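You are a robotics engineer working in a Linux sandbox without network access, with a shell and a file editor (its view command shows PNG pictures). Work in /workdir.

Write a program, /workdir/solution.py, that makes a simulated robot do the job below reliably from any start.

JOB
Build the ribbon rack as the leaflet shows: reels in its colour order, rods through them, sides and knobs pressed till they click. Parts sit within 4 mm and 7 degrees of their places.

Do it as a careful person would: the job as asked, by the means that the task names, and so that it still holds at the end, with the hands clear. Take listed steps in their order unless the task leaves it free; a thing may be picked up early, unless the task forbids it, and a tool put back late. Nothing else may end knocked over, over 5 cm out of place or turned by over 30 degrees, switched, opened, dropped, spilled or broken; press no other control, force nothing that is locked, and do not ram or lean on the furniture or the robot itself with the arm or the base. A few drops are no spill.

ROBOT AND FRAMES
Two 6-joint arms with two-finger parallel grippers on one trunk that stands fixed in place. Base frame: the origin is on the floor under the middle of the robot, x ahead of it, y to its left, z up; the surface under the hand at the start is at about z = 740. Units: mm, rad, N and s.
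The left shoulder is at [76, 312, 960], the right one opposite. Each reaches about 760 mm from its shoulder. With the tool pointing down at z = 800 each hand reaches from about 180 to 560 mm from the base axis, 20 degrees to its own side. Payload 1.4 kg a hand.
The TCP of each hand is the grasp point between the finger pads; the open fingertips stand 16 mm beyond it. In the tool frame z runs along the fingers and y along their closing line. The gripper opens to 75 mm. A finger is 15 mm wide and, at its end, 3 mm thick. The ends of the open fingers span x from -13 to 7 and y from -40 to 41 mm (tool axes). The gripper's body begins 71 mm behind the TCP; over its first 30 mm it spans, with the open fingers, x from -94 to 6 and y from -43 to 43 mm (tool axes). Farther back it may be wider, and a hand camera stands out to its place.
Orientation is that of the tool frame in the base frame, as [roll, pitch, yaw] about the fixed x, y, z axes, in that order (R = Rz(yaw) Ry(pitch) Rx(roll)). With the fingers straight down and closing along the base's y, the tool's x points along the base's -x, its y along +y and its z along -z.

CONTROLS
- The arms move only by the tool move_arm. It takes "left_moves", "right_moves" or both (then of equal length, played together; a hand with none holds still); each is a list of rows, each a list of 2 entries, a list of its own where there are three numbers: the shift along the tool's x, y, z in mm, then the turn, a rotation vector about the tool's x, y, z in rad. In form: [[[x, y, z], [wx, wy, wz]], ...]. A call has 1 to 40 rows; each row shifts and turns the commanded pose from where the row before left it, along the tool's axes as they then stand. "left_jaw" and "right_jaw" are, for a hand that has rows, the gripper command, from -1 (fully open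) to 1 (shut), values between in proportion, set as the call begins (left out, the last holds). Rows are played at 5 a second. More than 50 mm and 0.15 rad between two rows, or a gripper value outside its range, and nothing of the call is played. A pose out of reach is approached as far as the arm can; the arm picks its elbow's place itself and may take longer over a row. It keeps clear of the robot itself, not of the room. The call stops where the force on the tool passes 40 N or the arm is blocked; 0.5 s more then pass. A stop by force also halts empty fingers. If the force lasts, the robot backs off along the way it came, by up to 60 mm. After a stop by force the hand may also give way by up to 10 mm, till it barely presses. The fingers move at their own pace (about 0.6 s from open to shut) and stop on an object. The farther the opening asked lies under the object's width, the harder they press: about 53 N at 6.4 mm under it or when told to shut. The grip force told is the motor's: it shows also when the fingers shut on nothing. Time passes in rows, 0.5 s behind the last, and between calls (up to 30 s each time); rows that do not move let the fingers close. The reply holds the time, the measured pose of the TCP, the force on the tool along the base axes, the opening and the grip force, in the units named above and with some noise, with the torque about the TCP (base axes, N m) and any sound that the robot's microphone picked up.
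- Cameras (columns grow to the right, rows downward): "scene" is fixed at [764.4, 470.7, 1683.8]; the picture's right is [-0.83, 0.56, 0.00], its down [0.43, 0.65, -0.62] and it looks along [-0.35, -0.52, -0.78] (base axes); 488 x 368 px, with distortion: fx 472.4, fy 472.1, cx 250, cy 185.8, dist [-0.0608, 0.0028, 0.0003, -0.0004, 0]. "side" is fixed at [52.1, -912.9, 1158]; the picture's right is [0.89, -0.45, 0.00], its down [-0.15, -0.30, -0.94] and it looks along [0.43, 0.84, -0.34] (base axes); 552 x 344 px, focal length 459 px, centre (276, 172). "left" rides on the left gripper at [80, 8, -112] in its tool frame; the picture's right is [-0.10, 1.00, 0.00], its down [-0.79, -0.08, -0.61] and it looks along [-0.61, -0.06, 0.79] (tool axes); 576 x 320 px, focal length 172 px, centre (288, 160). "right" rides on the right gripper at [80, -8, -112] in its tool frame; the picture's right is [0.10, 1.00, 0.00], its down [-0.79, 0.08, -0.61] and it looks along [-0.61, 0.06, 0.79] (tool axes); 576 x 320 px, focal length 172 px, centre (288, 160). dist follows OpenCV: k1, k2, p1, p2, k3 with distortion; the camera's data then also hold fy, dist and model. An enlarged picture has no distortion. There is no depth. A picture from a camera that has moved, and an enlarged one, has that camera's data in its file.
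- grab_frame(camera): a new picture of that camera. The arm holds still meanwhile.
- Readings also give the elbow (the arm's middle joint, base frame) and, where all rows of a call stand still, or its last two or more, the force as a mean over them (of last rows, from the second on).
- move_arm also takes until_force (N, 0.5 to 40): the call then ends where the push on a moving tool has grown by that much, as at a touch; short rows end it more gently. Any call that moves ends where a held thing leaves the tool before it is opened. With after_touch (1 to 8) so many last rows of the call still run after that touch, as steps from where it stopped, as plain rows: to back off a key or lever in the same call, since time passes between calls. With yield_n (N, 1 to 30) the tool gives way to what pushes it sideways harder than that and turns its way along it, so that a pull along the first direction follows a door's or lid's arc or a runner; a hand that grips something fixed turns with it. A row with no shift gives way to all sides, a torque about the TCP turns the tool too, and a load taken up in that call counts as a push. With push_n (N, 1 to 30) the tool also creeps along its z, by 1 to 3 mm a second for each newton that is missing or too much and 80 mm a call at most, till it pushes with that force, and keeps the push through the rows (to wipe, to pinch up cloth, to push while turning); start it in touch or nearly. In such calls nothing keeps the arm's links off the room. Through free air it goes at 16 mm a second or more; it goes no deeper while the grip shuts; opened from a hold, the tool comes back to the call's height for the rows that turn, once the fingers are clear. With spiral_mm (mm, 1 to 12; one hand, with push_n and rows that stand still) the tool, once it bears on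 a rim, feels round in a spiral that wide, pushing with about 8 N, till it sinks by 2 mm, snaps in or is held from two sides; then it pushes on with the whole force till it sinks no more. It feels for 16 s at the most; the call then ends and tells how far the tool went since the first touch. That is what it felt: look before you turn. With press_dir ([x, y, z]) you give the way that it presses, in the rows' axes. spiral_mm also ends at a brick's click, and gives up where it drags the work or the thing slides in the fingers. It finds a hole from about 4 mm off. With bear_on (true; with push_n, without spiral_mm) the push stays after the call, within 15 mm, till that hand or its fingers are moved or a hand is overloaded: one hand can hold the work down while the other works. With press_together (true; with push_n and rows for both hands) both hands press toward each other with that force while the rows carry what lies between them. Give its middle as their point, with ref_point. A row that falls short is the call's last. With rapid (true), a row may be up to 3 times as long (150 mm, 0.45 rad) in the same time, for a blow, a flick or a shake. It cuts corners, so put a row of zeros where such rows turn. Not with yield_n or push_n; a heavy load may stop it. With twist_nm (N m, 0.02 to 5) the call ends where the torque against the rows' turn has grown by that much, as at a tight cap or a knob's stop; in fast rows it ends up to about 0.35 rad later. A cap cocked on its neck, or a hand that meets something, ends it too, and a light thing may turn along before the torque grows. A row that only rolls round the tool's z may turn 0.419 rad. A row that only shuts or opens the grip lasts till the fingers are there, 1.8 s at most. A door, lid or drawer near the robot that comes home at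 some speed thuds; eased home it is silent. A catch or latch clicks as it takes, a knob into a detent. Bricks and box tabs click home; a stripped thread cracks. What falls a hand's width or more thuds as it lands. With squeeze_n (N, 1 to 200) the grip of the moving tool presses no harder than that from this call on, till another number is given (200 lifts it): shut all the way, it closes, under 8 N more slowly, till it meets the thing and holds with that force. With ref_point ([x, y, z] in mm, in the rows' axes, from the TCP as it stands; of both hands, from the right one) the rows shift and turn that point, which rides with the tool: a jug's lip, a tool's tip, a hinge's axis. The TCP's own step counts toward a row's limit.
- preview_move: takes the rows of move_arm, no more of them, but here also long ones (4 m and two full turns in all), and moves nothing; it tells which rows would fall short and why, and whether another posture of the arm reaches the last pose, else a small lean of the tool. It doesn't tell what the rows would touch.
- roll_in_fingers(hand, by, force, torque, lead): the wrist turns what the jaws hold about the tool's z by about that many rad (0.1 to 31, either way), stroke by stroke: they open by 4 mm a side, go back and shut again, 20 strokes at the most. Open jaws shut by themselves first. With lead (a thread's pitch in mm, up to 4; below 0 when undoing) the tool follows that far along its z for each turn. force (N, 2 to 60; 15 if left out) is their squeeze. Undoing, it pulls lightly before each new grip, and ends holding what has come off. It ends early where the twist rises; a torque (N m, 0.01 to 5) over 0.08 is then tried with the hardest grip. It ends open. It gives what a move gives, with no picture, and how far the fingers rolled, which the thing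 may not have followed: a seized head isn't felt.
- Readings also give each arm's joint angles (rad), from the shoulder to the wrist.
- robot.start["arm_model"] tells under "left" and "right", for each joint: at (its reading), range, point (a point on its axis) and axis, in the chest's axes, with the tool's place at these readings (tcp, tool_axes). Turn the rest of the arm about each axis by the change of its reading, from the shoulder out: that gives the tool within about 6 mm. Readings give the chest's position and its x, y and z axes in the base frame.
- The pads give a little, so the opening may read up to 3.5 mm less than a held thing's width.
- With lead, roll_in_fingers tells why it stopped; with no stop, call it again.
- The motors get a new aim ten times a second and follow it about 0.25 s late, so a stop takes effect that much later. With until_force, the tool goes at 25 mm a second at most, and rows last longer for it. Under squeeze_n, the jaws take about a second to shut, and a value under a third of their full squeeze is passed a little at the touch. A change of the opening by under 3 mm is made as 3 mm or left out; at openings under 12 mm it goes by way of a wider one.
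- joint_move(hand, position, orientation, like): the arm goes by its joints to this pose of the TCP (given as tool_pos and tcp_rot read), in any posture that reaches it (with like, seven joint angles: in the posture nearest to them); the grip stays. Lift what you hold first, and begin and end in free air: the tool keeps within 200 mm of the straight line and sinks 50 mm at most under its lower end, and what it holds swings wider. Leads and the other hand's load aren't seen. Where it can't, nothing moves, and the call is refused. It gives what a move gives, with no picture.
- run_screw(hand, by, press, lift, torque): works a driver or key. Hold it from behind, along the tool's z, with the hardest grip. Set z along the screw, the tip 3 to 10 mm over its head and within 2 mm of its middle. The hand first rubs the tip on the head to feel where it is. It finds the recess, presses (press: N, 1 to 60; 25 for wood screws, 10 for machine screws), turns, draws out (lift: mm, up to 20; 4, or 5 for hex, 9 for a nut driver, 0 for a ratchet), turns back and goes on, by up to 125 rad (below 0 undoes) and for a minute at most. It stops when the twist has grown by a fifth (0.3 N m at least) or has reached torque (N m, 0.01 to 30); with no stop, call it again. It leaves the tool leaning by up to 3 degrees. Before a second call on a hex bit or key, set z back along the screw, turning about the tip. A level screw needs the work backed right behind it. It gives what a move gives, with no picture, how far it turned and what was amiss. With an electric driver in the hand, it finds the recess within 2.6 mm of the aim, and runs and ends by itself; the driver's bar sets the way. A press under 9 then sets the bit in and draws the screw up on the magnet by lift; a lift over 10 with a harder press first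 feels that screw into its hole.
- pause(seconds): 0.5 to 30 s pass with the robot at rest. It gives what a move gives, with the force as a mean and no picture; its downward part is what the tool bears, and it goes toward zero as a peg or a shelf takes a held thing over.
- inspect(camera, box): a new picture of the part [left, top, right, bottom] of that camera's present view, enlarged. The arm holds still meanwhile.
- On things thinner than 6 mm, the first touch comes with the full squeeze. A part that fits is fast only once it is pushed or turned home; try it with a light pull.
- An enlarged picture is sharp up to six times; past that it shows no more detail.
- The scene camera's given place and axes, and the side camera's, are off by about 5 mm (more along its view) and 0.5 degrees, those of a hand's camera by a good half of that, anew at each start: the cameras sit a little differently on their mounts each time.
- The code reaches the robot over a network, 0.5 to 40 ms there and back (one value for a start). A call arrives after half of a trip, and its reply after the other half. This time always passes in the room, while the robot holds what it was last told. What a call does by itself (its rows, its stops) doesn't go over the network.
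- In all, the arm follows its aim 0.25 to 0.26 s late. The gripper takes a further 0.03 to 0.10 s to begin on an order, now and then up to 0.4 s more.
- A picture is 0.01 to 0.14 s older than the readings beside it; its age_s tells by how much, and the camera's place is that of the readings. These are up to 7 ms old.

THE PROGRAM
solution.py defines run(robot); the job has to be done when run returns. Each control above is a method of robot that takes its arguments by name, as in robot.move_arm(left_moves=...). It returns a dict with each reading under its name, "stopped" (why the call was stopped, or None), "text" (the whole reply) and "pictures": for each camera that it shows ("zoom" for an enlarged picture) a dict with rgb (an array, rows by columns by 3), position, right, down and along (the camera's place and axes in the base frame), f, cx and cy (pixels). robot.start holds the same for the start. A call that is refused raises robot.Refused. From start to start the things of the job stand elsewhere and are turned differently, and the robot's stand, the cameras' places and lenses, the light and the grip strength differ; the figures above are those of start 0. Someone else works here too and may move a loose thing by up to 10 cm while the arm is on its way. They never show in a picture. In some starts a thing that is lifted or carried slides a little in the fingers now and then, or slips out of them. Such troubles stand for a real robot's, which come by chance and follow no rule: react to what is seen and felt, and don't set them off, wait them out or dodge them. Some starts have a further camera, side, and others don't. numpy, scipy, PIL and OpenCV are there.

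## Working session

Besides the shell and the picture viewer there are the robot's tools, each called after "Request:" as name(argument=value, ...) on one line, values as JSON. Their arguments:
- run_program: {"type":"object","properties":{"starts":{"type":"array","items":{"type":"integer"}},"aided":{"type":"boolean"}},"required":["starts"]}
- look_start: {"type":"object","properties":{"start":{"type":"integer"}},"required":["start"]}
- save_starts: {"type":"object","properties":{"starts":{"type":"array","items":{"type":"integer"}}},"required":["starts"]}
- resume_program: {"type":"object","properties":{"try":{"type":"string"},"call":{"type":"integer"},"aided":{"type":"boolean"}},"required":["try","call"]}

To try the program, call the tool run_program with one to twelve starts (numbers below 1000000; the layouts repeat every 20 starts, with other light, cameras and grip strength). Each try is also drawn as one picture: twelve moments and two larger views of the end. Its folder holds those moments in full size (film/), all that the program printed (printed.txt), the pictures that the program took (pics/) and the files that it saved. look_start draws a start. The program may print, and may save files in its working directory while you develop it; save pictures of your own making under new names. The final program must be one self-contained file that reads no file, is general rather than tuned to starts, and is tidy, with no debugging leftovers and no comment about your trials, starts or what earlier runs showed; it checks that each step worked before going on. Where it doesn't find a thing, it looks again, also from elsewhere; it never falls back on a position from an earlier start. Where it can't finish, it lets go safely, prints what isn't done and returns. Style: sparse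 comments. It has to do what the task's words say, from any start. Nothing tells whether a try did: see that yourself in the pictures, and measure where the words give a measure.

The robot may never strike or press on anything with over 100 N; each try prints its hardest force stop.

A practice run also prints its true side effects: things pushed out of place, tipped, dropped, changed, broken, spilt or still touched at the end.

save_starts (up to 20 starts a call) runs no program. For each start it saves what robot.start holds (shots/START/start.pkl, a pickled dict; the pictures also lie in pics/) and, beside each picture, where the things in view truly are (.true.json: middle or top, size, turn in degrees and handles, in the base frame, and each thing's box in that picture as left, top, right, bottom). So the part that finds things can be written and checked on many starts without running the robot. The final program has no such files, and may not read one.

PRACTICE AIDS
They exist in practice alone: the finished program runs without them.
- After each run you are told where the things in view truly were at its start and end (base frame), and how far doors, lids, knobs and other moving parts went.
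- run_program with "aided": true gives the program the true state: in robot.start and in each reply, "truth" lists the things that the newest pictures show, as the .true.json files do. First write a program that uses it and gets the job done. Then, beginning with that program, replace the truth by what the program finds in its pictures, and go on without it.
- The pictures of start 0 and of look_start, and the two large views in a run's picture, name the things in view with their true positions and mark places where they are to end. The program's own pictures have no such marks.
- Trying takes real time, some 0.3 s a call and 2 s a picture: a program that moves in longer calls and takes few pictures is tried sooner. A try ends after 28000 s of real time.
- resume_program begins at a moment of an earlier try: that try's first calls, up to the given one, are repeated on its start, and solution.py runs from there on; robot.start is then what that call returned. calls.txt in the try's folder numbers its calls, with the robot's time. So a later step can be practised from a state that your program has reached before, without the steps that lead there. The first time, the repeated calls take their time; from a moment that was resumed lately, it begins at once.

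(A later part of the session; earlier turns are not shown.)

```bash
cd /workdir && cat src/f_arm.py src/g_cell.py
```

```text
class Snag(Exception):
    """A step did not work out."""


class Arm:
    """One arm: where its tool truly is, and how to get it to a place in spite of friction, play and sag.

    The true pose differs from the read one by a model (joint zeros, play, flex, a shift, the tool's seat and
    a local rest) that a Kalman filter learns from the hand camera.
    """

    ZERO, PLAY, FLEX, SHIFT, SEAT, REST = (slice(a, b) for a, b in ((0, 6), (6, 12), (12, 18), (18, 21), (21, 27), (27, 33)))
    DOUBT = np.r_[[0.06] * 6, 0.003, 0.001, 0.001, [0.003] * 3, 0, 0.003, 0.004, [0.015] * 3, [18] * 3,
                  [1.5] * 3, [0.008] * 3, [1.0] * 3, [0.005] * 3]
    STIFFNESS = np.array([80, 80, 80, 10, 10, 10]) * 1e3

    def __init__(self, name, reply, kit):
        self.name, self.kit = name, kit
        self.chain = Chain(reply["arm_model"][name], inv(kit) @ pose(reply["chest position"], np.transpose(reply["chest axes"])))
        self.x, self.P = np.zeros(33), np.diag(self.DOUBT ** 2)
        self.x[self.PLAY] = 0.003, 0.001, 0.001, 0.004, 0.004, 0.004
        self.drag = np.array([[-9, -31, -23, -26, -20, -18], [8, 26, 10, 28, 20, 18]]) / 1000
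        self.slack, self.heading, self.run, self.q = np.zeros(6), np.zeros(6), np.zeros(6), self.chain.at
        self.read(reply)
        self.aim, self.slack = self.q.copy(), np.zeros(6)
        self.mount = inv(self.read_pose) @ inv(kit) @ camera_pose(reply["pictures"][name])
        self.fingers = [Body("finger", finger_solids(g), pose()) for g in (-1, 1)]
        self.palm = Body("palm", palm_solids() + camera_solids(self.mount[1, 3]), pose())
        lengths = np.linalg.norm(np.diff(self.chain.point[1:4], axis=0), axis=1)
        self.links = [Body("link", [cylinder(2, (-35, n + 35), 42, PLASTIC, edges=False)], pose()) for n in (*lengths, 74)]
        self.load, self.grip, self.width = None, None, 0

    def read(self, reply):
        told = {key: np.array(reply[f"{self.name}_{key}"], float) for key in ("tool_pos", "tcp_rot", "joint angles", "wrist_force")}
        self.read_pose = inv(self.kit) @ pose(told["tool_pos"], Rotation.from_euler("xyz", told["tcp_rot"]).as_matrix())
        self.force, self.opening = told["wrist_force"] @ self.kit[:3, :3], float(reply[self.name + "_opening"])
        q = told["joint angles"][self.chain.used]
        T, J, _ = self.chain.forward(q)
        weight = np.r_[[100.0] * 3, [1e6] * 3]
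        q = q + np.linalg.solve((J.T * weight) @ J + 5e6 * np.eye(6), (J.T * weight) @ gap(T, self.read_pose))
        self.moved, self.q = q - self.q, q
        self.slack = np.clip(self.slack + self.moved / self.play, -1, 1)
        keep = np.exp(-np.abs(self.moved).sum() / 1.2)
        self.x[self.REST] *= keep
        self.P[self.REST] *= keep
        self.P[:, self.REST] *= keep
        self.P[self.REST, self.REST] += np.diag(self.DOUBT[self.REST] ** 2) * (1.01 - keep ** 2)

    @property
    def play(self):
        return np.maximum(self.x[self.PLAY], 0.0008)

    @property
    def posture(self):
        return self.q - self.play * self.slack

    @property
    def tool(self):
        return self.forward(self.posture)[0]

    def forward(self, posture):
        T, J, points = self.chain.forward(posture + self.x[self.ZERO] + self.x[self.FLEX] * self.chain.weight(posture))
        T = nudged(T @ nudged(np.eye(4), self.x[self.SEAT]), self.x[self.REST] + np.r_[self.x[self.SHIFT], 0, 0, 0])
        return T, J, points + self.x[self.SHIFT]

    def inverse(self, T, near=None):
        """Postures that truly put the tool at T, and how far they stay from the joints' ends (below 0: out of reach)."""
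        T = nudged(T, -self.x[self.REST] - np.r_[self.x[self.SHIFT], 0, 0, 0]) @ inv(nudged(np.eye(4), self.x[self.SEAT]))
        u, reached = self.chain.inverse(T, near)
        q = u - self.x[self.ZERO]
        for _ in range(2):
            q = u - self.x[self.ZERO] - self.x[self.FLEX] * self.chain.weight(q)
        room = np.minimum(q - self.chain.range[:, 0] - (0, 0, 0.4, 0, 0, 0), self.chain.range[:, 1] - q).min(-1)
        return q, np.where(reached, room - 0.06, -1)

    def hand(self, tool=None, opening=None):
        """The hand's bodies, placed at that pose."""
        self.palm.T = self.tool if tool is None else tool
        for g, finger in zip((-0.5, 0.5), self.fingers):
            finger.T = self.palm.T @ pose(EY * g * (self.opening if opening is None else opening))
        return self.fingers + [self.palm]

    def limb(self, posture=None):
        """The links' bodies, placed at that posture."""
        tool, _, points = self.forward(self.posture if posture is None else posture)
        joints = [*points[1:4], apply(tool, (-45, 0, -166))]
        for link, a, b in zip(self.links, joints, joints[1:]):
            link.T = pose(a, swing(EZ, b - a))
        return self.links

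    def slopes(self):
        T, J, _ = self.forward(self.posture)
        return np.hstack([J, -J * self.slack, J * self.chain.weight(self.q), np.eye(6, 3), np.kron(np.eye(2), T[:3, :3]), np.eye(6)])

    def doubt(self):
        """Covariance of the camera's pose."""
        H = lever(self.tool[:3, :3] @ self.mount[:3, 3]) @ self.slopes()
        return H @ self.P @ H.T

    def learn(self, eye, covariance):
        """Take in where the camera was seen to be."""
        A = lever(-eye[:3, :3] @ self.mount[:3, :3].T @ self.mount[:3, 3])
        noise = A @ covariance @ A.T + np.diag([0.1] * 3 + [0.001] * 3) ** 2
        before = self.x.copy()
        for _ in range(3):
            H = self.slopes()
            gain = self.P @ H.T @ np.linalg.inv(H @ self.P @ H.T + noise)
            self.x = before + gain @ (gap(self.tool, eye @ inv(self.mount)) + H @ (self.x - before))
        self.P = self.P - gain @ H @ self.P
        self.P = (self.P + self.P.T) / 2

    def aims(self, path):
        """Joint commands that lead each joint by its friction and play along a path of postures."""
        out, at, aim, self.run = [], self.posture, self.aim, np.zeros(6)
        for step in path:
            way = np.sign(step - at) * (np.abs(step - at) > 3e-4)
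            aim = np.where(way == 0, aim, step + self.play * way + np.where(way > 0, self.drag[1], self.drag[0]))
            self.run = np.where(way == 0, self.run, self.run * (way == self.heading) + np.abs(step - at))
            at, self.heading = np.where(way == 0, at, step), np.where(way == 0, self.heading, way)
            out.append(aim)
        return np.clip(out, *(self.chain.range + (0.004, -0.004)).T)

    def note_drag(self):
        """Learn how far each joint trails its command, from those that have just made a run."""
        change = (self.aim - self.q - np.where(self.heading > 0, self.drag[1], self.drag[0])) * (self.run > 0.007)
        self.drag += np.clip(change, -0.02, 0.02) * np.where(self.heading > 0, [[0.15], [0.6]], [[0.6], [0.15]])
        self.slack, self.run = np.where(self.run > 0.007, self.heading, self.slack), np.zeros(6)

    def note_touch(self):
        """A push on the hand bends the arm in ways that the readings miss."""
        self.P[self.REST, self.REST] += np.diag(self.DOUBT[self.REST] ** 2) * 0.5

    def brace(self, force, point):
        """What must be added to the joints' commands for the hand to push with that force at that point."""
        T, J, _ = self.forward(self.posture)
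        return np.r_[force, np.cross(point - T[:3, 3], force)] @ J / self.STIFFNESS

    def rows(self, aims):
        T = self.chain.forward(np.vstack([self.aim, aims]))[0]
        steps = inv(T[:-1]) @ T[1:]
        return np.stack([steps[:, :3, 3], rotvec(steps[:, :3, :3])], 1)
MAT_HEIGHT, WIDEST = 750, 75
DOWN = turn(EY, 180)
STEADY = spread((1, 1, 0.02), (0.0003, 0.0003, 0.012))


def ease(n):
    return (1 - np.cos(np.pi * np.arange(1, n + 1) / n)) / 2


class Cell:
    """The robot and what it knows of the kit, all in the kit's frame."""

    def __init__(self, robot):
        self.robot, self.parts, self.clicks = robot, kit_bodies(), 0
        self.built, self.lost, self.moved, self.suspects = [], [], set(), set()
        self.base = self.parts["base"]
        self.kit, eye = self.find_kit()
        self.scene = Eye(eye)
        self.arms = [Arm(name, robot.start, self.kit) for name in ("left", "right")]
        easel = [(x, y, z) for x, z in ((200, -10), (340, 250), (480, 250), (480, -10)) for y in (-350, 350)]
        self.trunk = Body("trunk", [box((-150, 180), (-450, 450), (790, 885), PLASTIC, edges=False)], inv(self.kit))
        self.keep_out = [self.trunk, Body("leaflet", [hull(easel, WHITE, edges=False)], pose()),
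                         Body("column", [box((-150, 60), (-60, 60), (885, 1500), PLASTIC, edges=False)], inv(self.kit))]

    def find_kit(self):
        picture = self.robot.start["pictures"]["scene"]
        for _ in range(3):
            kit, eye, score = find_kit(picture, list(self.parts.values()), MAT_HEIGHT)
            if score > 0.45:
                return kit, eye
            picture = self.robot.grab_frame(camera="scene")["pictures"]["scene"]
        raise Snag("the kit is not in sight")

    def other(self, arm):
        return self.arms[arm is self.arms[0]]

    def call(self, control, **settings):
        try:
            reply = getattr(self.robot, control)(**settings)
        except self.robot.Refused as refusal:
            raise Snag(f"{control} was refused: {refusal}")
        self.clicks += any(word in line for line in reply["text"].splitlines() if "heard" in line for word in ("snap", "click"))
        for arm in self.arms:
            arm.read(reply)
            if arm.load:
                arm.load.T = arm.tool @ arm.grip
        return reply

    # Seeing

    def picture(self, camera, eye, at=None, zoom=1):
        if zoom == 1:
            return View(self.robot.grab_frame(camera=camera)["pictures"][camera], eye)
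        whole = View(self.robot.start["pictures"][camera], eye)
        half = np.rint(whole.size / zoom / 2)
        middle = np.rint(np.clip(whole.project(at)[0], half, whole.size - half))
        box = [int(v) for v in np.r_[middle - half, middle + half]]
        return View(self.robot.inspect(camera=camera, box=box)["pictures"]["zoom"], eye)

    def scenery(self):
        return list(self.parts.values()) + [b for arm in self.arms for b in arm.hand() + arm.limb()[:2]]

    def view_from(self, arm, at=None, zoom=1):
        """A picture from the hand with the camera's true place, if that can be found from the things that it shows."""
        eye = Eye(arm.tool @ arm.mount)
        view, bodies = self.picture(arm.name, eye, at, zoom), self.scenery()
        riding = arm.hand() + ([arm.load] if arm.load else [])
        anchors = [b for b in self.parts.values() if all(b is not a.load for a in self.arms)]
        doubt = np.sqrt(np.diag(arm.doubt()))
        for wide in (2 * doubt[3:].max() + doubt[:3].max() / 150, 0.15):
            if wide * view.f > 6:
                locate(view, bodies, anchors, min(wide, 0.16), riding)
            sets, _ = fit([view], bodies, anchors, {eye: spread(5, 0.03)}, WIDE, dict.fromkeys(riding, eye))
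            if agreement(sets) > 0.4:
                return view
        if arm.load:
            arm.load.T = arm.tool @ arm.grip

    def look(self, arm, loose=(), at=None, zoom=1, both=False):
        """Learn from the hand's camera, or from both, where the hands and the `loose` bodies (body -> information) are.

        Returns how well the pictures bear out each of these bodies.
        """
        loose, views, other = dict(loose), {arm: self.view_from(arm, at, zoom) or self.view_from(arm)}, self.other(arm)
        if not views[arm]:
            raise Snag(f"the {arm.name} hand does not know its way")
        if both and (view := self.view_from(other, at, np.clip(norm(apply(other.tool, other.mount[:3, 3]) - at) / 100, 1, 6))):
            views[other] = view
        riding = {b: self.base for b in self.built}
        for a, view in views.items():
            riding.update(dict.fromkeys(a.fingers + [a.palm] + ([a.load] if a.load else []), view.eye))
        wanted = [self.parts["mat"], self.base, *(b for b in self.built if b.kind == "side"), *loose]
        bodies = list(self.parts.values()) + [b for a in self.arms for b in a.fingers + [a.palm] + a.links[:2]]
        free = {**{v.eye: spread(3, 0.02) for v in views.values()}, self.base: STEADY, **loose}
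        sets, C = fit(list(views.values()), bodies, wanted, free, WIDE, riding)
        for a, view in views.items():
            if a.load:
                a.grip = a.mount @ inv(view.eye.T) @ a.load.T
            a.learn(view.eye.T, C[view.eye])
            if a.load:
                a.load.T = a.tool @ a.grip
        return {body: agreement(sets, [body], 0.6) for body in [self.base, *loose]}

    def seat_camera(self, arm):
        """Find how the camera truly sits on the hand, from the fingers that it sees."""
        information = spread(4, 0.003)
        backdrop = Body("backdrop", [box((-5e3, 5e3), (-5e3, 5e3), (300, 400), (190, 190, 190), edges=False)], pose())
        for opening in (30, WIDEST):
            self.jaws(arm, opening)
            eye = Eye(arm.mount)
            view = self.picture(arm.name, eye, (0, 0, -10), 2)
            sets, C = fit([view], arm.hand(pose()) + [backdrop], arm.fingers, {eye: information}, ((20, (12, 8)),) + WIDE)
            if agreement(sets) > 0.3:
                arm.mount, information = eye.T, np.linalg.inv(C[eye] + np.diag([0.3] * 3 + [0.002] * 3) ** 2)

    # Moving

    def play(self, aims, free=True, **settings):
        """Play joint commands (arm -> rows of angles), in as many rows and calls as the robot needs."""
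        strides = [(np.linalg.norm(arm.rows(a), axis=2) / (46, 0.14)).max(1) for arm, a in aims.items()]
        cuts = np.max(strides, 0).astype(int) + 1
        aims = {arm: np.vstack([np.linspace(p, q, n + 1)[1:] for p, q, n in zip(np.vstack([arm.aim, a]), a, cuts)])
                for arm, a in aims.items()}
        for i in range(0, cuts.sum(), 40):
            reply = self.call("move_arm", **{arm.name + "_moves": arm.rows(a[i:i + 40]).tolist() for arm, a in aims.items()}, **settings)
            for arm, a in aims.items():
                arm.aim = a[i:i + 40][-1]
            if reply["stopped"] or "out of reach" in reply["text"]:
                for arm in aims:
                    self.relax(arm)
                raise Snag("a move was cut short: " + str(reply["stopped"] or "out of reach"))
        for arm in aims:
            arm.note_drag() if free else arm.note_touch()
        return reply

    def relax(self, arm):
        """Tell the arm to be where it is, which also makes its command known again."""
        T = self.kit @ arm.chain.forward(arm.q)[0]
        arm.aim = arm.q.copy()
        self.call("joint_move", hand=arm.name, position=T[:3, 3].tolist(),
                  orientation=Rotation.from_matrix(T[:3, :3]).as_euler("xyz").tolist(),
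                  like=np.insert(arm.q, 2, 0).tolist())

    def jaws(self, arm, opening, squeeze=200, rows=3):
        self.play({arm: np.array([arm.aim] * rows)}, False, squeeze_n=squeeze,
                  **{arm.name + "_jaw": float(np.clip(1 - 2 * opening / WIDEST, -1, 1))})

    def line(self, arm, stops, pace):
        """Postures that lead the tool straight from stop to stop, at `pace` mm a row."""
        poses = []
        for a, b in zip([arm.tool, *stops], stops):
            d = gap(a, b)
            poses.append(nudged(a, ease(int(max(norm(d[:3]), 120 * norm(d[3:])) * 1.4 / pace) + 2)[:, None] * d))
        path, room = arm.inverse(np.concatenate(poses), arm.posture)
        if room.min() < -0.3:
            raise Snag(f"the {arm.name} hand cannot get there")
        return path

    def glide(self, arm, *stops, pace=12, free=True):
        self.play({arm: arm.aims(self.line(arm, stops, pace))}, free)

    def steer(self, arm, goal, point, slack):
        """Glide to the goal, and aim beyond it along the axes in which a point of the tool ends more than `slack` off."""
        beyond = np.zeros(3)
        for _ in range(4):
            self.glide(arm, nudged(goal, beyond), pace=3, free=False)
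            miss = apply(goal, point) - apply(arm.tool, point)
            if (np.abs(miss) < slack).all():
                return True
            beyond = np.clip(beyond + 0.7 * miss * (np.abs(miss) > slack), -7, 7)
        return False

    def run_up(self, arm, goal, back):
        """Back off and come in again: joints with friction make no small steps, but they end a run well."""
        (end, start), room = arm.inverse(np.array([goal, nudged(goal, back)]), arm.posture)
        if room.min() < -0.3:
            raise Snag(f"the {arm.name} hand cannot get there")
        lead, miss = start - end, end - arm.posture
        idle = np.abs(lead) < 0.008
        right = idle & (np.abs(miss) < (0.0008, 0.001, 0.001, 0.002, 0.002, 0.004))
        way = np.where(arm.heading == 0, np.sign(miss), arm.heading)
        share = np.array([1, 1, 0.8, 0.6, 0.4, 0.2, 0])[:, None]
        path = end + np.where(idle, -0.012 * way * np.maximum(share - 0.3, 0) / 0.7, lead * share)
        self.play({arm: arm.aims(np.where(right, arm.posture, path))})

    def settle(self, arm, goal, back, tolerance, point=(0, 0, 0), tries=6):
        """Bring a point of the tool to its place within the tolerance, which is tighter across `back` than along it."""
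        for _ in range(tries):
            miss = apply(goal, point) - apply(arm.tool, point)
            along = miss @ unit(back)
            if max(norm(miss - along * unit(back)), abs(along) / 2.5, 50 * norm(gap(arm.tool, goal)[3:])) < tolerance:
                return True
            self.run_up(arm, goal, back)
        return False

    def press(self, pushes, forces=(9, 15, 21, 26, 30)):
        """Push ever harder (arm -> direction and point) till there is a click, then ease off."""
        free = {arm: arm.aim for arm in pushes}
        newton = {arm: arm.brace(*push) for arm, push in pushes.items()}
        try:
            for force in forces:
                self.play({arm: np.linspace(arm.aim, free[arm] + force * newton[arm], 4)[1:] for arm in pushes}, False)
                if self.clicks:
                    break
        except Snag:
            pass
        for _ in range(2):
            self.play({arm: np.linspace(arm.aim, arm.q, 3)[1:] for arm in pushes}, False)
        return self.clicks > 0

    def fixtures(self, but):
        return [b for b in self.parts.values() if b is not but and b not in self.lost] + self.keep_out

    def obstacles(self, arm):
        return self.fixtures(arm.load) + self.other(arm).hand() + self.other(arm).limb()

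    def room_at(self, arm, posture, obstacles, opening=None, limit=20):
        """The gap between the arm with its load and all else."""
        tool = arm.forward(posture)[0]
        moving = arm.hand(tool, opening) + arm.limb(posture)[1:]
        if arm.load:
            arm.load.T = tool @ arm.grip
            moving.append(arm.load)
        least = clearance(moving, obstacles, limit)
        if arm.load:
            arm.load.T = arm.tool @ arm.grip
        return least

    def raised(self, arm, posture, height):
        tool = arm.forward(posture)[0]
        if tool[2, 3] >= height:
            return posture
        inward = unit((arm.chain.point[0] - tool[:3, 3]) * (1, 1, 0))
        up = nudged(tool, (height - tool[2, 3]) * EZ + np.outer((0, 20, 40, 80, -20, -50), inward))
        postures, room = arm.inverse(up, posture)
        return postures[(room > 0).argmax()]

    def travel(self, arm, end):
        """Go to a posture by the lowest way that keeps clear of everything."""
        obstacles = self.obstacles(arm)
        margin = 9 + 1.5 * np.sqrt(np.diag(arm.doubt())[:3].max())
        ends = [self.room_at(arm, p, obstacles, limit=margin) for p in (arm.posture, end)]
        best = None
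        for height in (0, 100, 125, 150, 180, 220, 270):
            stops = [arm.posture, self.raised(arm, arm.posture, height), self.raised(arm, end, height), end]
            path = []
            for a, b in zip(stops, stops[1:]):
                reach = np.abs((b - a) * (500, 500, 400, 300, 300, 250)).max()
                path += list(a + ease(int(reach / 25) + 2)[:, None] * (b - a)) if reach > 1 else []
            if not path:
                return
            points = arm.forward(np.array([arm.posture] + path))[0][:, :3, 3]
            needs = np.minimum(margin, np.min([e - 1.5 + 0.1 * np.linalg.norm(points[1:] - p, axis=1)
                                               for e, p in zip(ends, points[[0, -1]])], 0))
            lack = max(need - self.room_at(arm, p, obstacles, limit=margin) for p, need in zip(path, needs))
            if best is None or lack < best[0] - 1:
                best = lack, path
            if lack <= 0:
                break
        if best[0] > margin - 3:
            raise Snag(f"the {arm.name} arm has no clear way")
        self.play({arm: arm.aims(best[1])})

    def park(self, arm):
        """Take the arm out of the way, with its camera on the rack."""
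        out = 1 if arm.name == "left" else -1
        spot = apply(inv(self.kit), (270, out * 420, 990))
        pitch, roll, yaw = lattice(range(10, 41, 10), range(0, 41, 10), range(0, 61, 15)).T
        tools = pose(spot, self.kit[:3, :3].T) @ turn(EY, -pitch) @ turn(EX, -out * roll) @ turn(EZ, -out * yaw) @ DOWN
        sight = unit((inv(tools @ arm.mount) @ np.r_[self.base.at + 60 * EZ, 1])[:, :3])
        postures, room = arm.inverse(tools)
        aside = np.maximum(np.abs(sight[:, 0]) - 0.5, 0) + np.maximum(sight[:, 1] + 0.15, 0)
        posture = postures[np.argmin(1000 * (aside + np.maximum(0.1 - room, 0)) + np.hypot(pitch, roll) + yaw / 3)]
        if np.abs(posture - arm.posture).max() > 0.3:
            self.travel(arm, posture)
```

```bash
cd /workdir && cat src/h_plan.py src/i_a_find.py
```

```text
def grasps(width, spots, yaws, axis, tilts, pad):
    """Widths and tool poses in a part's frame: over each spot, turned and tilted, with that spot at `pad` in the tool's axes."""
    return [(width, pose(s) @ turn(axis, t) @ turn(EZ, yaw) @ DOWN @ pose(-np.array(pad))) for s in spots for yaw in yaws for t in tilts]


class Kind:
    """How parts of one kind are taken.

    `core` spans the point, line or plane that comes to lie midway between the pads, `turns` are the rotations under
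    which such a part stays the same, and `rough` grasps only serve to move it.
    """

    def __init__(self, squeeze, care, core, turns, fine, rough):
        self.squeeze, self.care, self.core = squeeze, care, core
        self.turns, self.fine, self.round = np.array(turns), len(fine), len(turns) > 4
        self.widths, self.holds = (np.array(a) for a in zip(*fine, *rough))


SPINS, HALVES, MIDDLE = turn(EY, np.arange(0, 360, 10)), turn(EZ, [0, 180]), [(0, 0, 0)]
KINDS = dict(
    reel=Kind(20, 2, 0, [s @ h for s in SPINS for h in HALVES], grasps(54, MIDDLE, [90], EX, range(-49, 50, 7), (-2, 0, 2)),
              grasps(54, MIDDLE, [90], EX, (-56, -41, 41, 56), (0, 0, 12))
              + grasps(21.4, [(0, 0, 12)], [0], EX, [0], (-2, 0, 2))),
    side=Kind(200, 1.5, EX + EZ, HALVES, grasps(11.7, [(0, 0, 54)], [0], EY, range(-40, 41, 8), (-2, 0, 0)),
              grasps(8, [(0, 0, 81.2)], [90], EX, (-45, -54), (3.5, 0, 13.2))),
    rail=Kind(200, 1.2, EY, [h @ f for h in HALVES for f in turn(EY, [0, 180])],
              grasps(21.5, MIDDLE, [90], EX, range(-36, 37, 12), (-2, 0, 7)) + grasps(21.5, MIDDLE, [90], EX, range(-36, 37, 12), (-1, 0, 12)),
              [(w, turn(EY, roll) @ g) for roll in (-28, -14, 0, 14, 28)
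               for w, g in grasps(21.5, np.outer((-45, 0, 45), EY), [90], EX, (-24, 0, 24), (0, 0, 13))]),
    rod=Kind(200, 0.8, EY, SPINS, grasps(21.8, [(0, 8.6, 0)], [-90], EX, [-45], (0, 0, 14)),
             grasps(21.8, [(0, 8, 0)], [-90, 90], EX, [-25, 0, 25], (0, 0, 12))),
    knob=Kind(200, 0.8, EY, SPINS, grasps(21.8, MIDDLE, [90], EX, [45], (0, 0, 14)),
              grasps(21.8, MIDDLE, [-90, 90], EX, [-54, -36, -15, 15, 36, 54], (0, 0, 14))))
Carry = namedtuple("Carry", "cost arm width tool rest", defaults=(np.inf, None, None, None, None))
SPARE = 12


def upright(part, T):
    """The same pose of a round part, spun so that its own z points up."""
    if not KINDS[part.kind].round:
        return T
    return T @ turn(EY, np.degrees(np.arctan2(T[2, 0], T[2, 2])))


def lifted(T):
    return nudged(T, np.outer((0, 25, 60), EZ))


def let_down(part, T):
    """The way down to a rest. A flat rail that is held askew is let go as a finger meets the mat."""
    return lifted(nudged(T, 10 * (part.kind == "rail") * EZ))


class Holds:
    """The ways in which one arm can hold a part at the first of the poses `stops` and take it through the others."""

    def __init__(self, arm, part, stops, obstacles, spare=SPARE, fine=False):
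        kind, held = KINDS[part.kind], arm.load is part
        self.arm, self.obstacles, self.spare, self.way = arm, obstacles, spare, np.array(stops) @ inv(stops[0])
        self.widths, holds = ([arm.width], inv(arm.grip)[None]) if held else (kind.widths, kind.holds)
        self.leeway = 1.5 * held
        self.tools = upright(part, stops[0]) @ kind.turns @ holds[:, None]
        tilt = np.arccos(np.clip(-self.tools[..., 2, 2], -1, 1))
        level = np.abs(self.tools[..., 2, 1])
        self.cost = np.where(tilt < 1.05 + 0.15 * held, (tilt / 0.6) ** 2 + (level / 0.4) ** 2, np.inf)
        self.cost[kind.fine:] += np.inf if fine else 1
        self.postures = np.zeros(self.cost.shape + (len(stops), 6))
        for i, offset in enumerate(self.way):
            live = np.isfinite(self.cost)
            if live.any():
                q, room = arm.inverse(offset @ self.tools[live], self.postures[live, i - 1] if i else None)
                strain = (np.maximum(1.15 - q[:, 2], 0) / 0.3) ** 2 + (np.maximum(0.2 - room, 0) / 0.15) ** 2
                self.cost[live] += np.where(room > -0.08 * held, strain / len(stops), np.inf)
                self.postures[live, i] = q
        self.checked = {}

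    def room(self, hold, k):
        arm, width = self.arm, self.widths[hold]
        least = clearance(arm.hand(self.tools[hold, k], width)[:2], self.obstacles, 7.5) + 0.5
        for offset, posture in zip(self.way, self.postures[hold, k]):
            if least > 0:
                *fingers, palm = arm.hand(offset @ self.tools[hold, k], min(width + self.spare, WIDEST))
                least = clearance(fingers, self.obstacles, least)
                least = clearance([palm] + arm.limb(posture)[1:], self.obstacles, least + 7) - 7
        return least + self.leeway

    def best(self, hold):
        """Cost and tool pose of the best clear way to use this grasp."""
        if hold not in self.checked:
            found = np.inf, None
            for k in np.argsort(self.cost[hold]):
                if self.cost[hold, k] >= found[0]:
                    break
                room = self.room(hold, k)
                if room > 1.5:
                    found = min(found, (self.cost[hold, k] + 4 / room, self.tools[hold, k]), key=lambda f: f[0])
            self.checked[hold] = found
        return self.checked[hold]


def best_carry(sources, goals):
    """Of the arms' holds at two places, the cheapest pair with one arm and one grasp."""
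    bounds = [(a.cost[j].min() + b.cost[j].min(), j, a, b) for a in sources for b in goals if a.arm is b.arm for j in range(len(a.cost))]
    best = Carry()
    for bound, j, a, b in sorted(bounds, key=lambda x: x[0]):
        if bound >= best.cost:
            break
        if np.isfinite(b.best(j)[0]) and a.best(j)[0] + b.best(j)[0] < best.cost:
            best = Carry(a.best(j)[0] + b.best(j)[0], a.arm, a.widths[j], a.best(j)[1])
    return best


def rests(cell, part, coming=()):
    """Free places where a part may wait to be taken anew, the handiest first."""
    mat = cell.parts["mat"]
    others, blocks = [b for b in cell.parts.values() if b not in (part, mat)] + list(coming), Body("blocks", mat.solids[2:], mat.T)
    if part.kind == "reel":
        poses = pose([(x, y, 27) for x, y in CRADLES.values()])
    else:
        lying = dict(rod=pose((0, 50, 10.7)) @ turn(EX, 2.3), knob=pose(10.9 * EZ), rail=pose(5.8 * EZ), side=pose(12.3 * EZ))[part.kind]
        spots = lattice((-90, -45, 0, 35, 70, 115, 150), np.arange(-345, 346, 38.3), [0])
        poses = (pose(spots)[:, None] @ turn(EZ, np.arange(0, 360 if KINDS[part.kind].round else 180, 45)) @ lying).reshape(-1, 4, 4)
    remote = np.linalg.norm((apply(cell.kit, (poses @ np.r_[part.middle, 1])[:, :3])[:, :2] - (400, 0)) * (1, 0.7), axis=1)
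    for T in poses[np.argsort(remote)]:
        trial = copy.copy(part)
        trial.T = T
        if (ground(apply(T, part.skin) * (1.03, 1, 1)) == 0).all() and clearance([trial], others, 16) >= 16:
            if part.kind == "reel" or clearance([trial], [blocks], 5) >= 5:
                yield T


def plan_carry(cell, part, stops, arms, coming=()):
    """The next carry: straight to the poses `stops`, or first to a rest. The bodies `coming` will be there by then."""
    now = cell.fixtures(part)
    later = now + list(coming)
    goals = [Holds(arm, part, stops, later, 8, True) for arm in arms]
    sources = [Holds(arm, part, cell.way_out(part), now) for arm in cell.arms]
    finishers = [goal.arm for goal in goals if np.isfinite(goal.cost.min())]
    options = [best_carry([Holds(arm, part, cell.way_out(part), later) for arm in arms] if coming else sources, goals)]

    def add_rests(onward):
        for T in itertools.islice(rests(cell, part, coming), 250):
            second = onward([Holds(arm, part, lifted(T), later) for arm in finishers]).cost
            if second + 3 < options[0].cost:
                first = best_carry(sources, [Holds(arm, part, let_down(part, T), now) for arm in cell.arms])
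                if first.arm:
                    options.append(first._replace(cost=max(first.cost, second) + 0.2 * min(first.cost, second) + 3, rest=T))
            if len(options) > 7:
                break

    if options[0].cost > min(goal.cost.min() for goal in goals) + 8:
        add_rests(lambda there: best_carry(there, goals))
    if not options[-1].arm:
        add_rests(lambda there: best_carry(there, there))
    if not options[-1].arm:
        raise Snag(f"there is no way to take the {part.name}")
    return min(options, key=lambda o: o.cost)
class Finder(Cell):
    """Noticing what is not where it should be, and finding it."""

    def in_rack(self, part, point=(0, 0, 0)):
        return apply(inv(self.base.T) @ part.T, point)

    def way_out(self, part):
        """The poses through which a part comes free: along its axle if it sits on one, else upwards."""
        x, y, z = self.in_rack(part)
        if part.kind in ("rod", "knob") and max(abs(abs(x) - ROW), abs(z - AXLE), abs(y - 60) - 165) < 8 and abs(part.T[1, 1]) > 0.95:
            out = self.base.T[:3, 1] * (max(230 - y, 5) if part.kind == "rod" else -25)
            return nudged(part.T, [0 * out, out / 2, out, out + 25 * EZ])
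        return lifted(part.T)

    def overlook(self, arm, y, height, yaw=0):
        shoulder, spot = arm.chain.point[0], np.array([0, y, height])
        bearing = np.degrees(np.arctan2(*(spot - shoulder)[1::-1]))
        tools = pose(spot) @ turn(EZ, bearing) @ turn(EY, np.array([-15, -30, -45])) @ turn(EZ, yaw) @ DOWN
        postures, room = arm.inverse(tools)
        self.travel(arm, postures[(room > 0).argmax()])

    def wake(self, arm):
        """Show the arm the kit from well above, so that it learns its own errors."""
        y = arm.chain.point[0, 1]
        self.overlook(arm, np.clip(y, -330, 330), 200)
        self.seat_camera(arm)
        self.look(arm)
        self.overlook(arm, y / 2, 150, 50 * np.sign(y))
        self.look(arm)
        self.park(arm)

    def overview(self):
        views = {"scene": self.picture("scene", self.scene), **{arm.name: self.view_from(arm) for arm in self.arms}}
        return {camera: view for camera, view in views.items() if view}

    def close_ups(self, views, at, reach):
        shots = []
        for camera, view in views.items():
            uv, z = view.project(at)
            if z > 40 and view.inside(uv):
                shots.append(self.picture(camera, view.eye, at, np.clip(view.size[1] * z / view.f / (2.6 * reach + 50), 1, 6)))
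        return shots

    def guesses(self, views, part):
        """Places to look at closely, each with a function from the close-ups to likely poses of the part."""
        T, others = part.T, [b for b in self.scenery() if b is not part] + [self.trunk]
        yield part.centre, lambda shots: [T]
        if part is self.base:
            steps = np.arange(-120, 121, 3)
            moves = (pose(lattice(steps, steps, [0]))[:, None] @ turns_about(part.at, np.outer(np.arange(-0.5, 0.51, 0.05), EZ))).reshape(-1, 4, 4)
            scores = sum(scan(Edges(v, self.scenery(), [part, *self.built]), moves, most=150) for v in views.values())
            for i in peaks(scores, moves[:, :3, 3], 12, 3):
                yield apply(moves[i] @ T, part.middle), lambda shots: [moves[i] @ T]
        else:
            for spot in likely_spots(views.values(), others, part, 6):
                yield spot, lambda shots: likely_poses(shots, others, part, spot, 5)

    def find(self, part, places):
        """Look for the part, with the hands at each of these places in turn; tell whether it was found."""
        riders, start, best = self.built if part is self.base else [], part.T, (0, part.T)
        information = spread((8, 8, 0.02), (0.0003, 0.0003, 0.1)) if part is self.base else spread(4, 0.1)
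        for y in places:
            for arm, side in zip(self.arms, (1, -1)):
                self.park(arm) if y is None else self.overlook(arm, side * y, 210)
            views = self.overview()
            for i, (spot, poses) in enumerate(self.guesses(views, part)):
                shots = self.close_ups(views, spot, part.reach * (1.4 if i else 1))
                score = refit(shots, self.scenery(), part, poses(shots), information, riders) if shots else 0
                best = max(best, (score, part.T), key=lambda b: b[0])
                move([part, *riders], start @ inv(part.T))
                if score > 0.58:
                    break
            if best[0] > 0.42:
                move([part, *riders], best[1] @ inv(part.T))
                self.moved.add(part)
                return True
        return False

    def find_in_hand(self, arm):
        """Find the load anew, where it has slid or turned between the pads; tell whether it has."""
        part, views = arm.load, {a.name: view for a in self.arms if (view := self.view_from(a))}
        if arm.name not in views:
            return False
        tool, steps, found = views[arm.name].eye.T @ inv(arm.mount), np.arange(-18, 19, 1.5), []
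        bodies = [*self.parts.values(), *self.other(arm).hand(), *arm.hand(tool)]
        shots = self.close_ups(views, apply(tool @ arm.grip, part.middle), part.reach)

        def pivot(degrees):
            return tool @ pose(8 * EZ) @ turn(EY, degrees) @ pose(-8 * EZ) @ inv(tool)

        shifts = (pose(lattice(steps, [0], steps) @ tool[:3, :3].T)[:, None] @ pivot(np.arange(-8, 9, 2))).reshape(-1, 4, 4)
        for angle in range(-90, 91, 18):
            part.T = pivot(angle) @ tool @ arm.grip
            scores = sum(scan(Edges(view, bodies, [part]), shifts, 2.5, 120) for view in shots)
            found.append((scores.max() - abs(angle) / 1000, shifts[scores.argmax()] @ part.T))
        information = in_axes(tool, spread((3, 0.5, 3), (0.03, 0.1, 0.03)))
        present = refit(shots, bodies, part, [tool @ arm.grip], in_axes(tool, spread(0.5, 0.01)))
        starts = [tool @ arm.grip] + [T for _, T in sorted(found, key=lambda f: -f[0])[:3]]
        slid = refit(shots, bodies, part, starts, information) > max(0.45, present + 0.12)
        if slid:
            arm.grip = inv(tool) @ part.T
        part.T = arm.tool @ arm.grip
        return slid
```

```bash
cd /workdir && cat src/i_b_handle.py src/k_job.py
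```

```text
STORED, LOOSE = spread((4, 4, 0.2), (0.01, 0.005, 0.1)), spread((4, 4, 1), (0.04, 0.04, 0.1))


def unspun(part, before, after):
    """The pose `after`, less any spin since `before` that a round part cannot show."""
    return pose(after[:3, 3], swing(before[:3, 1], after[:3, 1]) @ before[:3, :3]) if KINDS[part.kind].round else after


def centred(part, grip):
    """The part's pose in the hand with the pads bearing on it from both sides."""
    core = apply(inv(grip), 8 * EZ) * KINDS[part.kind].core
    return nudged(grip, -apply(grip, core)[1] * EY)


class Handler(Finder):
    """Taking, holding and letting go of parts."""

    def hover(self, arm, tool, way=EZ, least=40):
        """Travel to the first roomy pose on the way back from `tool`."""
        obstacles, options = self.obstacles(arm), []
        for back in range(least, 125, 12):
            posture, room = arm.inverse(nudged(tool, back * way))
            if room > -0.1:
                options.append((self.room_at(arm, posture, obstacles, limit=12), -back, posture))
                if options[-1][0] >= 12:
                    break
        if not options:
            raise Snag(f"the {arm.name} hand cannot get there")
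        self.travel(arm, max(options, key=lambda o: o[:2])[2])

    def look_at(self, arm, part, zoom=1):
        before = part.T
        seen = self.look(arm, {part: LOOSE if part in self.moved else STORED}, part.centre, zoom)[part]
        if seen < (0.2 if part in self.moved else 0.33):
            part.T = before
            self.suspects.add(part)
            raise Snag(f"the {part.name} is not where it was")
        part.T = unspun(part, before, part.T)

    def pick(self, part, carry):
        arm, grip = carry.arm, inv(carry.tool) @ part.T

        def above(height):
            return nudged(part.T @ inv(grip), height * EZ)

        self.park(self.other(arm))
        arm.width = carry.width
        self.jaws(arm, arm.width + SPARE)
        self.hover(arm, carry.tool)
        self.look_at(arm, part)
        near = next((h for h in range(18, 60, 4) if clearance(arm.hand(above(h), 0)[:2], [part], 3) >= 3), 60)
        self.glide(arm, above(near))
        self.look_at(arm, part, 2)
        self.settle(arm, above(near), 10 * EZ, 2.5)
        self.glide(arm, above(1), pace=8)
        self.settle(arm, above(0), 10 * EZ, KINDS[part.kind].care, tries=3)
        self.grasp(arm, part.kind)
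        arm.load, arm.grip = part, inv(arm.tool) @ part.T
        self.moved.add(part)
        self.look_held(arm, part.centre, turns=0.05)
        self.draw_out(arm)

    def grasp(self, arm, kind):
        self.jaws(arm, 0, KINDS[kind].squeeze, 6)
        if abs(arm.opening - arm.width) > 4:
            raise Snag(f"the grip on the {kind} missed")

    def draw_out(self, arm):
        self.glide(arm, *self.way_out(arm.load)[1:] @ inv(arm.grip), free=False)

    def look_held(self, arm, at, zoom=2, both=False, turns=(0.015, 0.05, 0.015), least=0.4):
        """Look at the load as well, and search the hand for it where the pictures agree by less than `least`."""
        part, before = arm.load, arm.grip
        if arm.opening < arm.width - 4:
            raise Snag(f"the {part.name} has slipped out")
        for again in (False, True):
            arm.grip = centred(part, arm.grip)
            part.T = arm.tool @ arm.grip
            seen = self.look(arm, {part: in_axes(arm.tool, spread((1.5, 0.5, 1.5), turns))}, at, zoom, both)
            if again or seen[part] > least or not self.find_in_hand(arm):
                break
        arm.grip = unspun(part, before, arm.grip)
        part.T = arm.tool @ arm.grip
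        return seen

    def holding(self, arm, tool, T):
        """The pose nearest to `tool` in which the hand has its load at T."""
        kind, now = KINDS[arm.load.kind], (tool @ arm.grip)[:3, :3]
        if kind.round:
            way = np.sign(now[:, 1] @ T[:3, 1]) if arm.load.kind == "reel" else 1
            return pose(T[:3, 3], swing(now[:, 1], way * T[:3, 1]) @ now) @ inv(arm.grip)
        return max(T @ kind.turns, key=lambda S: np.trace(S[:3, :3].T @ now)) @ inv(arm.grip)

    def aim(self, arm, stops, spare):
        """If the present grip serves for these poses of the load: a function from such a pose to the tool's."""
        tool = Holds(arm, arm.load, stops, self.fixtures(arm.load), spare).best(0)[1]
        return None if tool is None else lambda T: self.holding(arm, tool, T)

    def release(self, arm, back=55 * EZ):
        arm.load = None
        self.jaws(arm, arm.width + 10)
        self.glide(arm, nudged(arm.tool, back))

    def put_down(self, arm, rest=None, coming=()):
        """Set the load down at that rest, or at the first that the grip serves for."""
        part = arm.load
        for T in itertools.chain([] if rest is None else [rest], rests(self, part, coming)):
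            goal = self.aim(arm, let_down(part, T), 10)
            if goal:
                break
        else:
            return self.shed(arm)
        self.hover(arm, goal(T), least=30)
        self.look_held(arm, part.centre, 1, least=0.55)
        self.glide(arm, goal(nudged(T, 11 * EZ)), pace=8)
        self.look_held(arm, part.centre, 1)
        self.settle(arm, goal(nudged(T, 11 * EZ)), 10 * EZ, 1.5, arm.grip[:3, 3], 3)
        self.glide(arm, goal(nudged(T, -2 * EZ)), pace=4, free=False)
        self.look_held(arm, part.centre, 1)
        part.T = pose(np.r_[part.at[:2], T[2, 3]], (goal(T) @ arm.grip)[:3, :3])
        self.release(arm)
        self.look_at(arm, part)

    def shed(self, arm):
        """Lay the load on a free patch of the mat, however it hangs in the hand."""
        part, obstacles = arm.load, self.obstacles(arm)
        points = np.vstack([apply(b.T, b.skin) for b in arm.hand(pose())] + [apply(arm.grip, part.skin)])
        yaw, pitch = lattice(range(0, 360, 45), range(-60, 61, 20)).T
        tools = turn(EZ, yaw) @ turn(EY, pitch) @ DOWN
        middles = (tools @ arm.grip @ np.r_[part.middle, 1])[:, :3] * (1, 1, 0)
        tools = nudged(tools, -middles - np.outer((tools[:, 2, :3] @ points.T).min(1), EZ))
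        tools = tools[np.argsort((tools @ arm.grip @ np.r_[part.middle, 1])[:, 2] + np.abs(pitch) / 10)]
        for spot in sorted(lattice(range(-70, 151, 44), range(-330, 331, 55), [0]), key=lambda p: norm(p - part.at)):
            options = nudged(tools, spot)
            for tool, posture, room in zip(options, *arm.inverse(nudged(options, 6 * EZ))):
                if room > 0 and self.room_at(arm, posture, obstacles, arm.width + 10, 5) >= 5:
                    self.hover(arm, tool)
                    self.glide(arm, nudged(tool, -2 * EZ), pace=4, free=False)
                    self.lost.append(part)
                    return self.release(arm)
        raise Snag(f"there is no place for the {part.name}")
VANTAGES = (None, 300, 110)


def leaflet():
    """The parts in the leaflet's order, with their places on the base."""
    back, front = ("teal", "blue", "purple", "pink"), ("red", "orange", "yellow", "green")
    steps = [(f"{c} reel", pose((ROW, (k - 1.5) * PITCH, AXLE)) @ turn(EZ, 180)) for k, c in enumerate(back[::-1])]
    steps += [(f"{c} reel", pose((-ROW, (1.5 - k) * PITCH, AXLE))) for k, c in enumerate(front)]
    steps += [("left side", pose((0, SIDE_Y, DECK))), ("right side", pose((0, -SIDE_Y, DECK))),
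              ("left rod", pose((ROW, HEAD_Y, AXLE))), ("right rod", pose((-ROW, HEAD_Y, AXLE))),
              ("right knob", pose((-ROW, KNOB_Y, AXLE))), ("left knob", pose((ROW, KNOB_Y, AXLE))), ("rail", pose((0, 0, RAIL_Z)))]
    return dict(steps)


class Job(Builder):
    def __init__(self, robot):
        super().__init__(robot)
        self.places = {self.parts[name]: place for name, place in leaflet().items()}
        self.shares, self.carry = {}, None

    def missing(self):
        """The loose parts that the scene camera shows much less well in their places than it did."""
        view = self.picture("scene", self.scene)
        sets, _ = fit([view], self.scenery(), list(self.parts.values()), {self.scene: spread(0.5, 0.001)}, NARROW)
        held = [arm.load for arm in self.arms] + self.built + self.lost
        robot = [b for arm in self.arms for b in arm.hand() + arm.limb()] + self.keep_out[::2]
        shares = {part: agreement(sets, [part], 0.6) for part in [self.base, *self.places] if part not in held
                  and min(b.distance(np.linspace(part.centre, self.scene.T[:3, 3], 80), 25) for b in robot) >= 25}
        return {part: share for part, share in shares.items() if share < min(0.35, self.shares.get(part, 1) - 0.15)}

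    def survey(self):
        """Find anew whatever has been dropped or moved."""
        if not (self.lost or self.suspects or self.missing()):
            return
        for arm in self.arms:
            self.park(arm)
        missing = self.missing()
        for part in [self.base, *self.places]:
            if part in self.lost or part in self.suspects or part in missing:
                before = part.T
                if not self.find(part, VANTAGES):
                    raise Snag(f"the {part.name} is not to be found")
                self.lost = [p for p in self.lost if p is not part]
                self.suspects.discard(part)
                self.shares[part] = missing.get(part, 1) if norm(part.at - before[:3, 3]) < 3 else 1

    def recover(self):
        """Bring both hands clear after a snag."""
        self.call("pause", seconds=1)
        for arm in self.arms:
            self.relax(arm)
            if arm.load and arm.opening < arm.width - 4:
                self.lost.append(arm.load)
                arm.load = None
        for arm in sorted(self.arms, key=lambda a: not a.load):
            if self.room_at(arm, arm.posture, self.fixtures(arm.load), limit=12) < 12:
                try:
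                    self.draw_out(arm) if arm.load else self.release(arm)
                except Snag:
                    self.play({arm: arm.aims([self.raised(arm, arm.posture, arm.tool[2, 3] + 40)])})

    def bring_near(self):
        """Move the rail to where it can be taken, if the rack will be in the way of that."""
        rail, coming = self.parts["rail"], []
        for part, place in self.places.items():
            if part is not rail:
                coming.append(copy.copy(part))
                coming[-1].T = self.base.T @ place
        if all(arm.load is not rail for arm in self.arms):
            self.carry = plan_carry(self, rail, self.base.T @ way_in(rail, self.places[rail]), self.arms, coming)
            if self.carry.rest is None:
                return
            self.pick(rail, self.carry)
        self.put_down(self.carry.arm, self.carry.rest, coming)

    def install(self, part):
        place = self.places[part]
        self.survey()
        if part.kind in ("reel", "rail") and self.sits(part, place) and all(arm.load is not part for arm in self.arms):
            return self.count_in(part, place)
        getattr(self, "set_" + part.kind)(*self.fetch(part, place), place)

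    def persist(self, step, done=lambda: False, tries=7):
        for n in range(tries):
            try:
                if n:
                    self.recover()
                return done() or step()
            except Snag:
                if n == tries - 1:
                    raise

    def prepare(self):
        self.persist(self.stand_by)
        for arm in self.arms:
            self.persist(lambda: self.wake(arm), tries=3)
        self.persist(lambda: self.survey() or self.bring_near())

    def build(self):
        for part in self.places:
            self.persist(lambda: self.install(part), lambda: part in self.built)

    def stand_by(self):
        for arm in self.arms:
            self.relax(arm)
        for arm in self.arms:
            self.park(arm)

    def wind_up(self):
        """Put down what is held and take the hands clear."""
        for arm in self.arms:
            if arm.load:
                self.put_down(arm)
        for arm in self.arms:
            self.park(arm)


def run(robot):
    try:
        job = Job(robot)
    except Snag as snag:
        print(f"Nothing is done: {snag}.")
        return
    try:
        job.prepare()
        job.build()
    except Snag as snag:
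        print(f"Gave up: {snag}.")
    try:
        job.persist(job.wind_up, tries=3)
    except Snag as snag:
        print(f"The hands may not be clear: {snag}.")
    left = [part.name for part in job.places if part not in job.built]
    print("Not in the rack: " + ", ".join(left) + "." if left else "The rack is built.")
```

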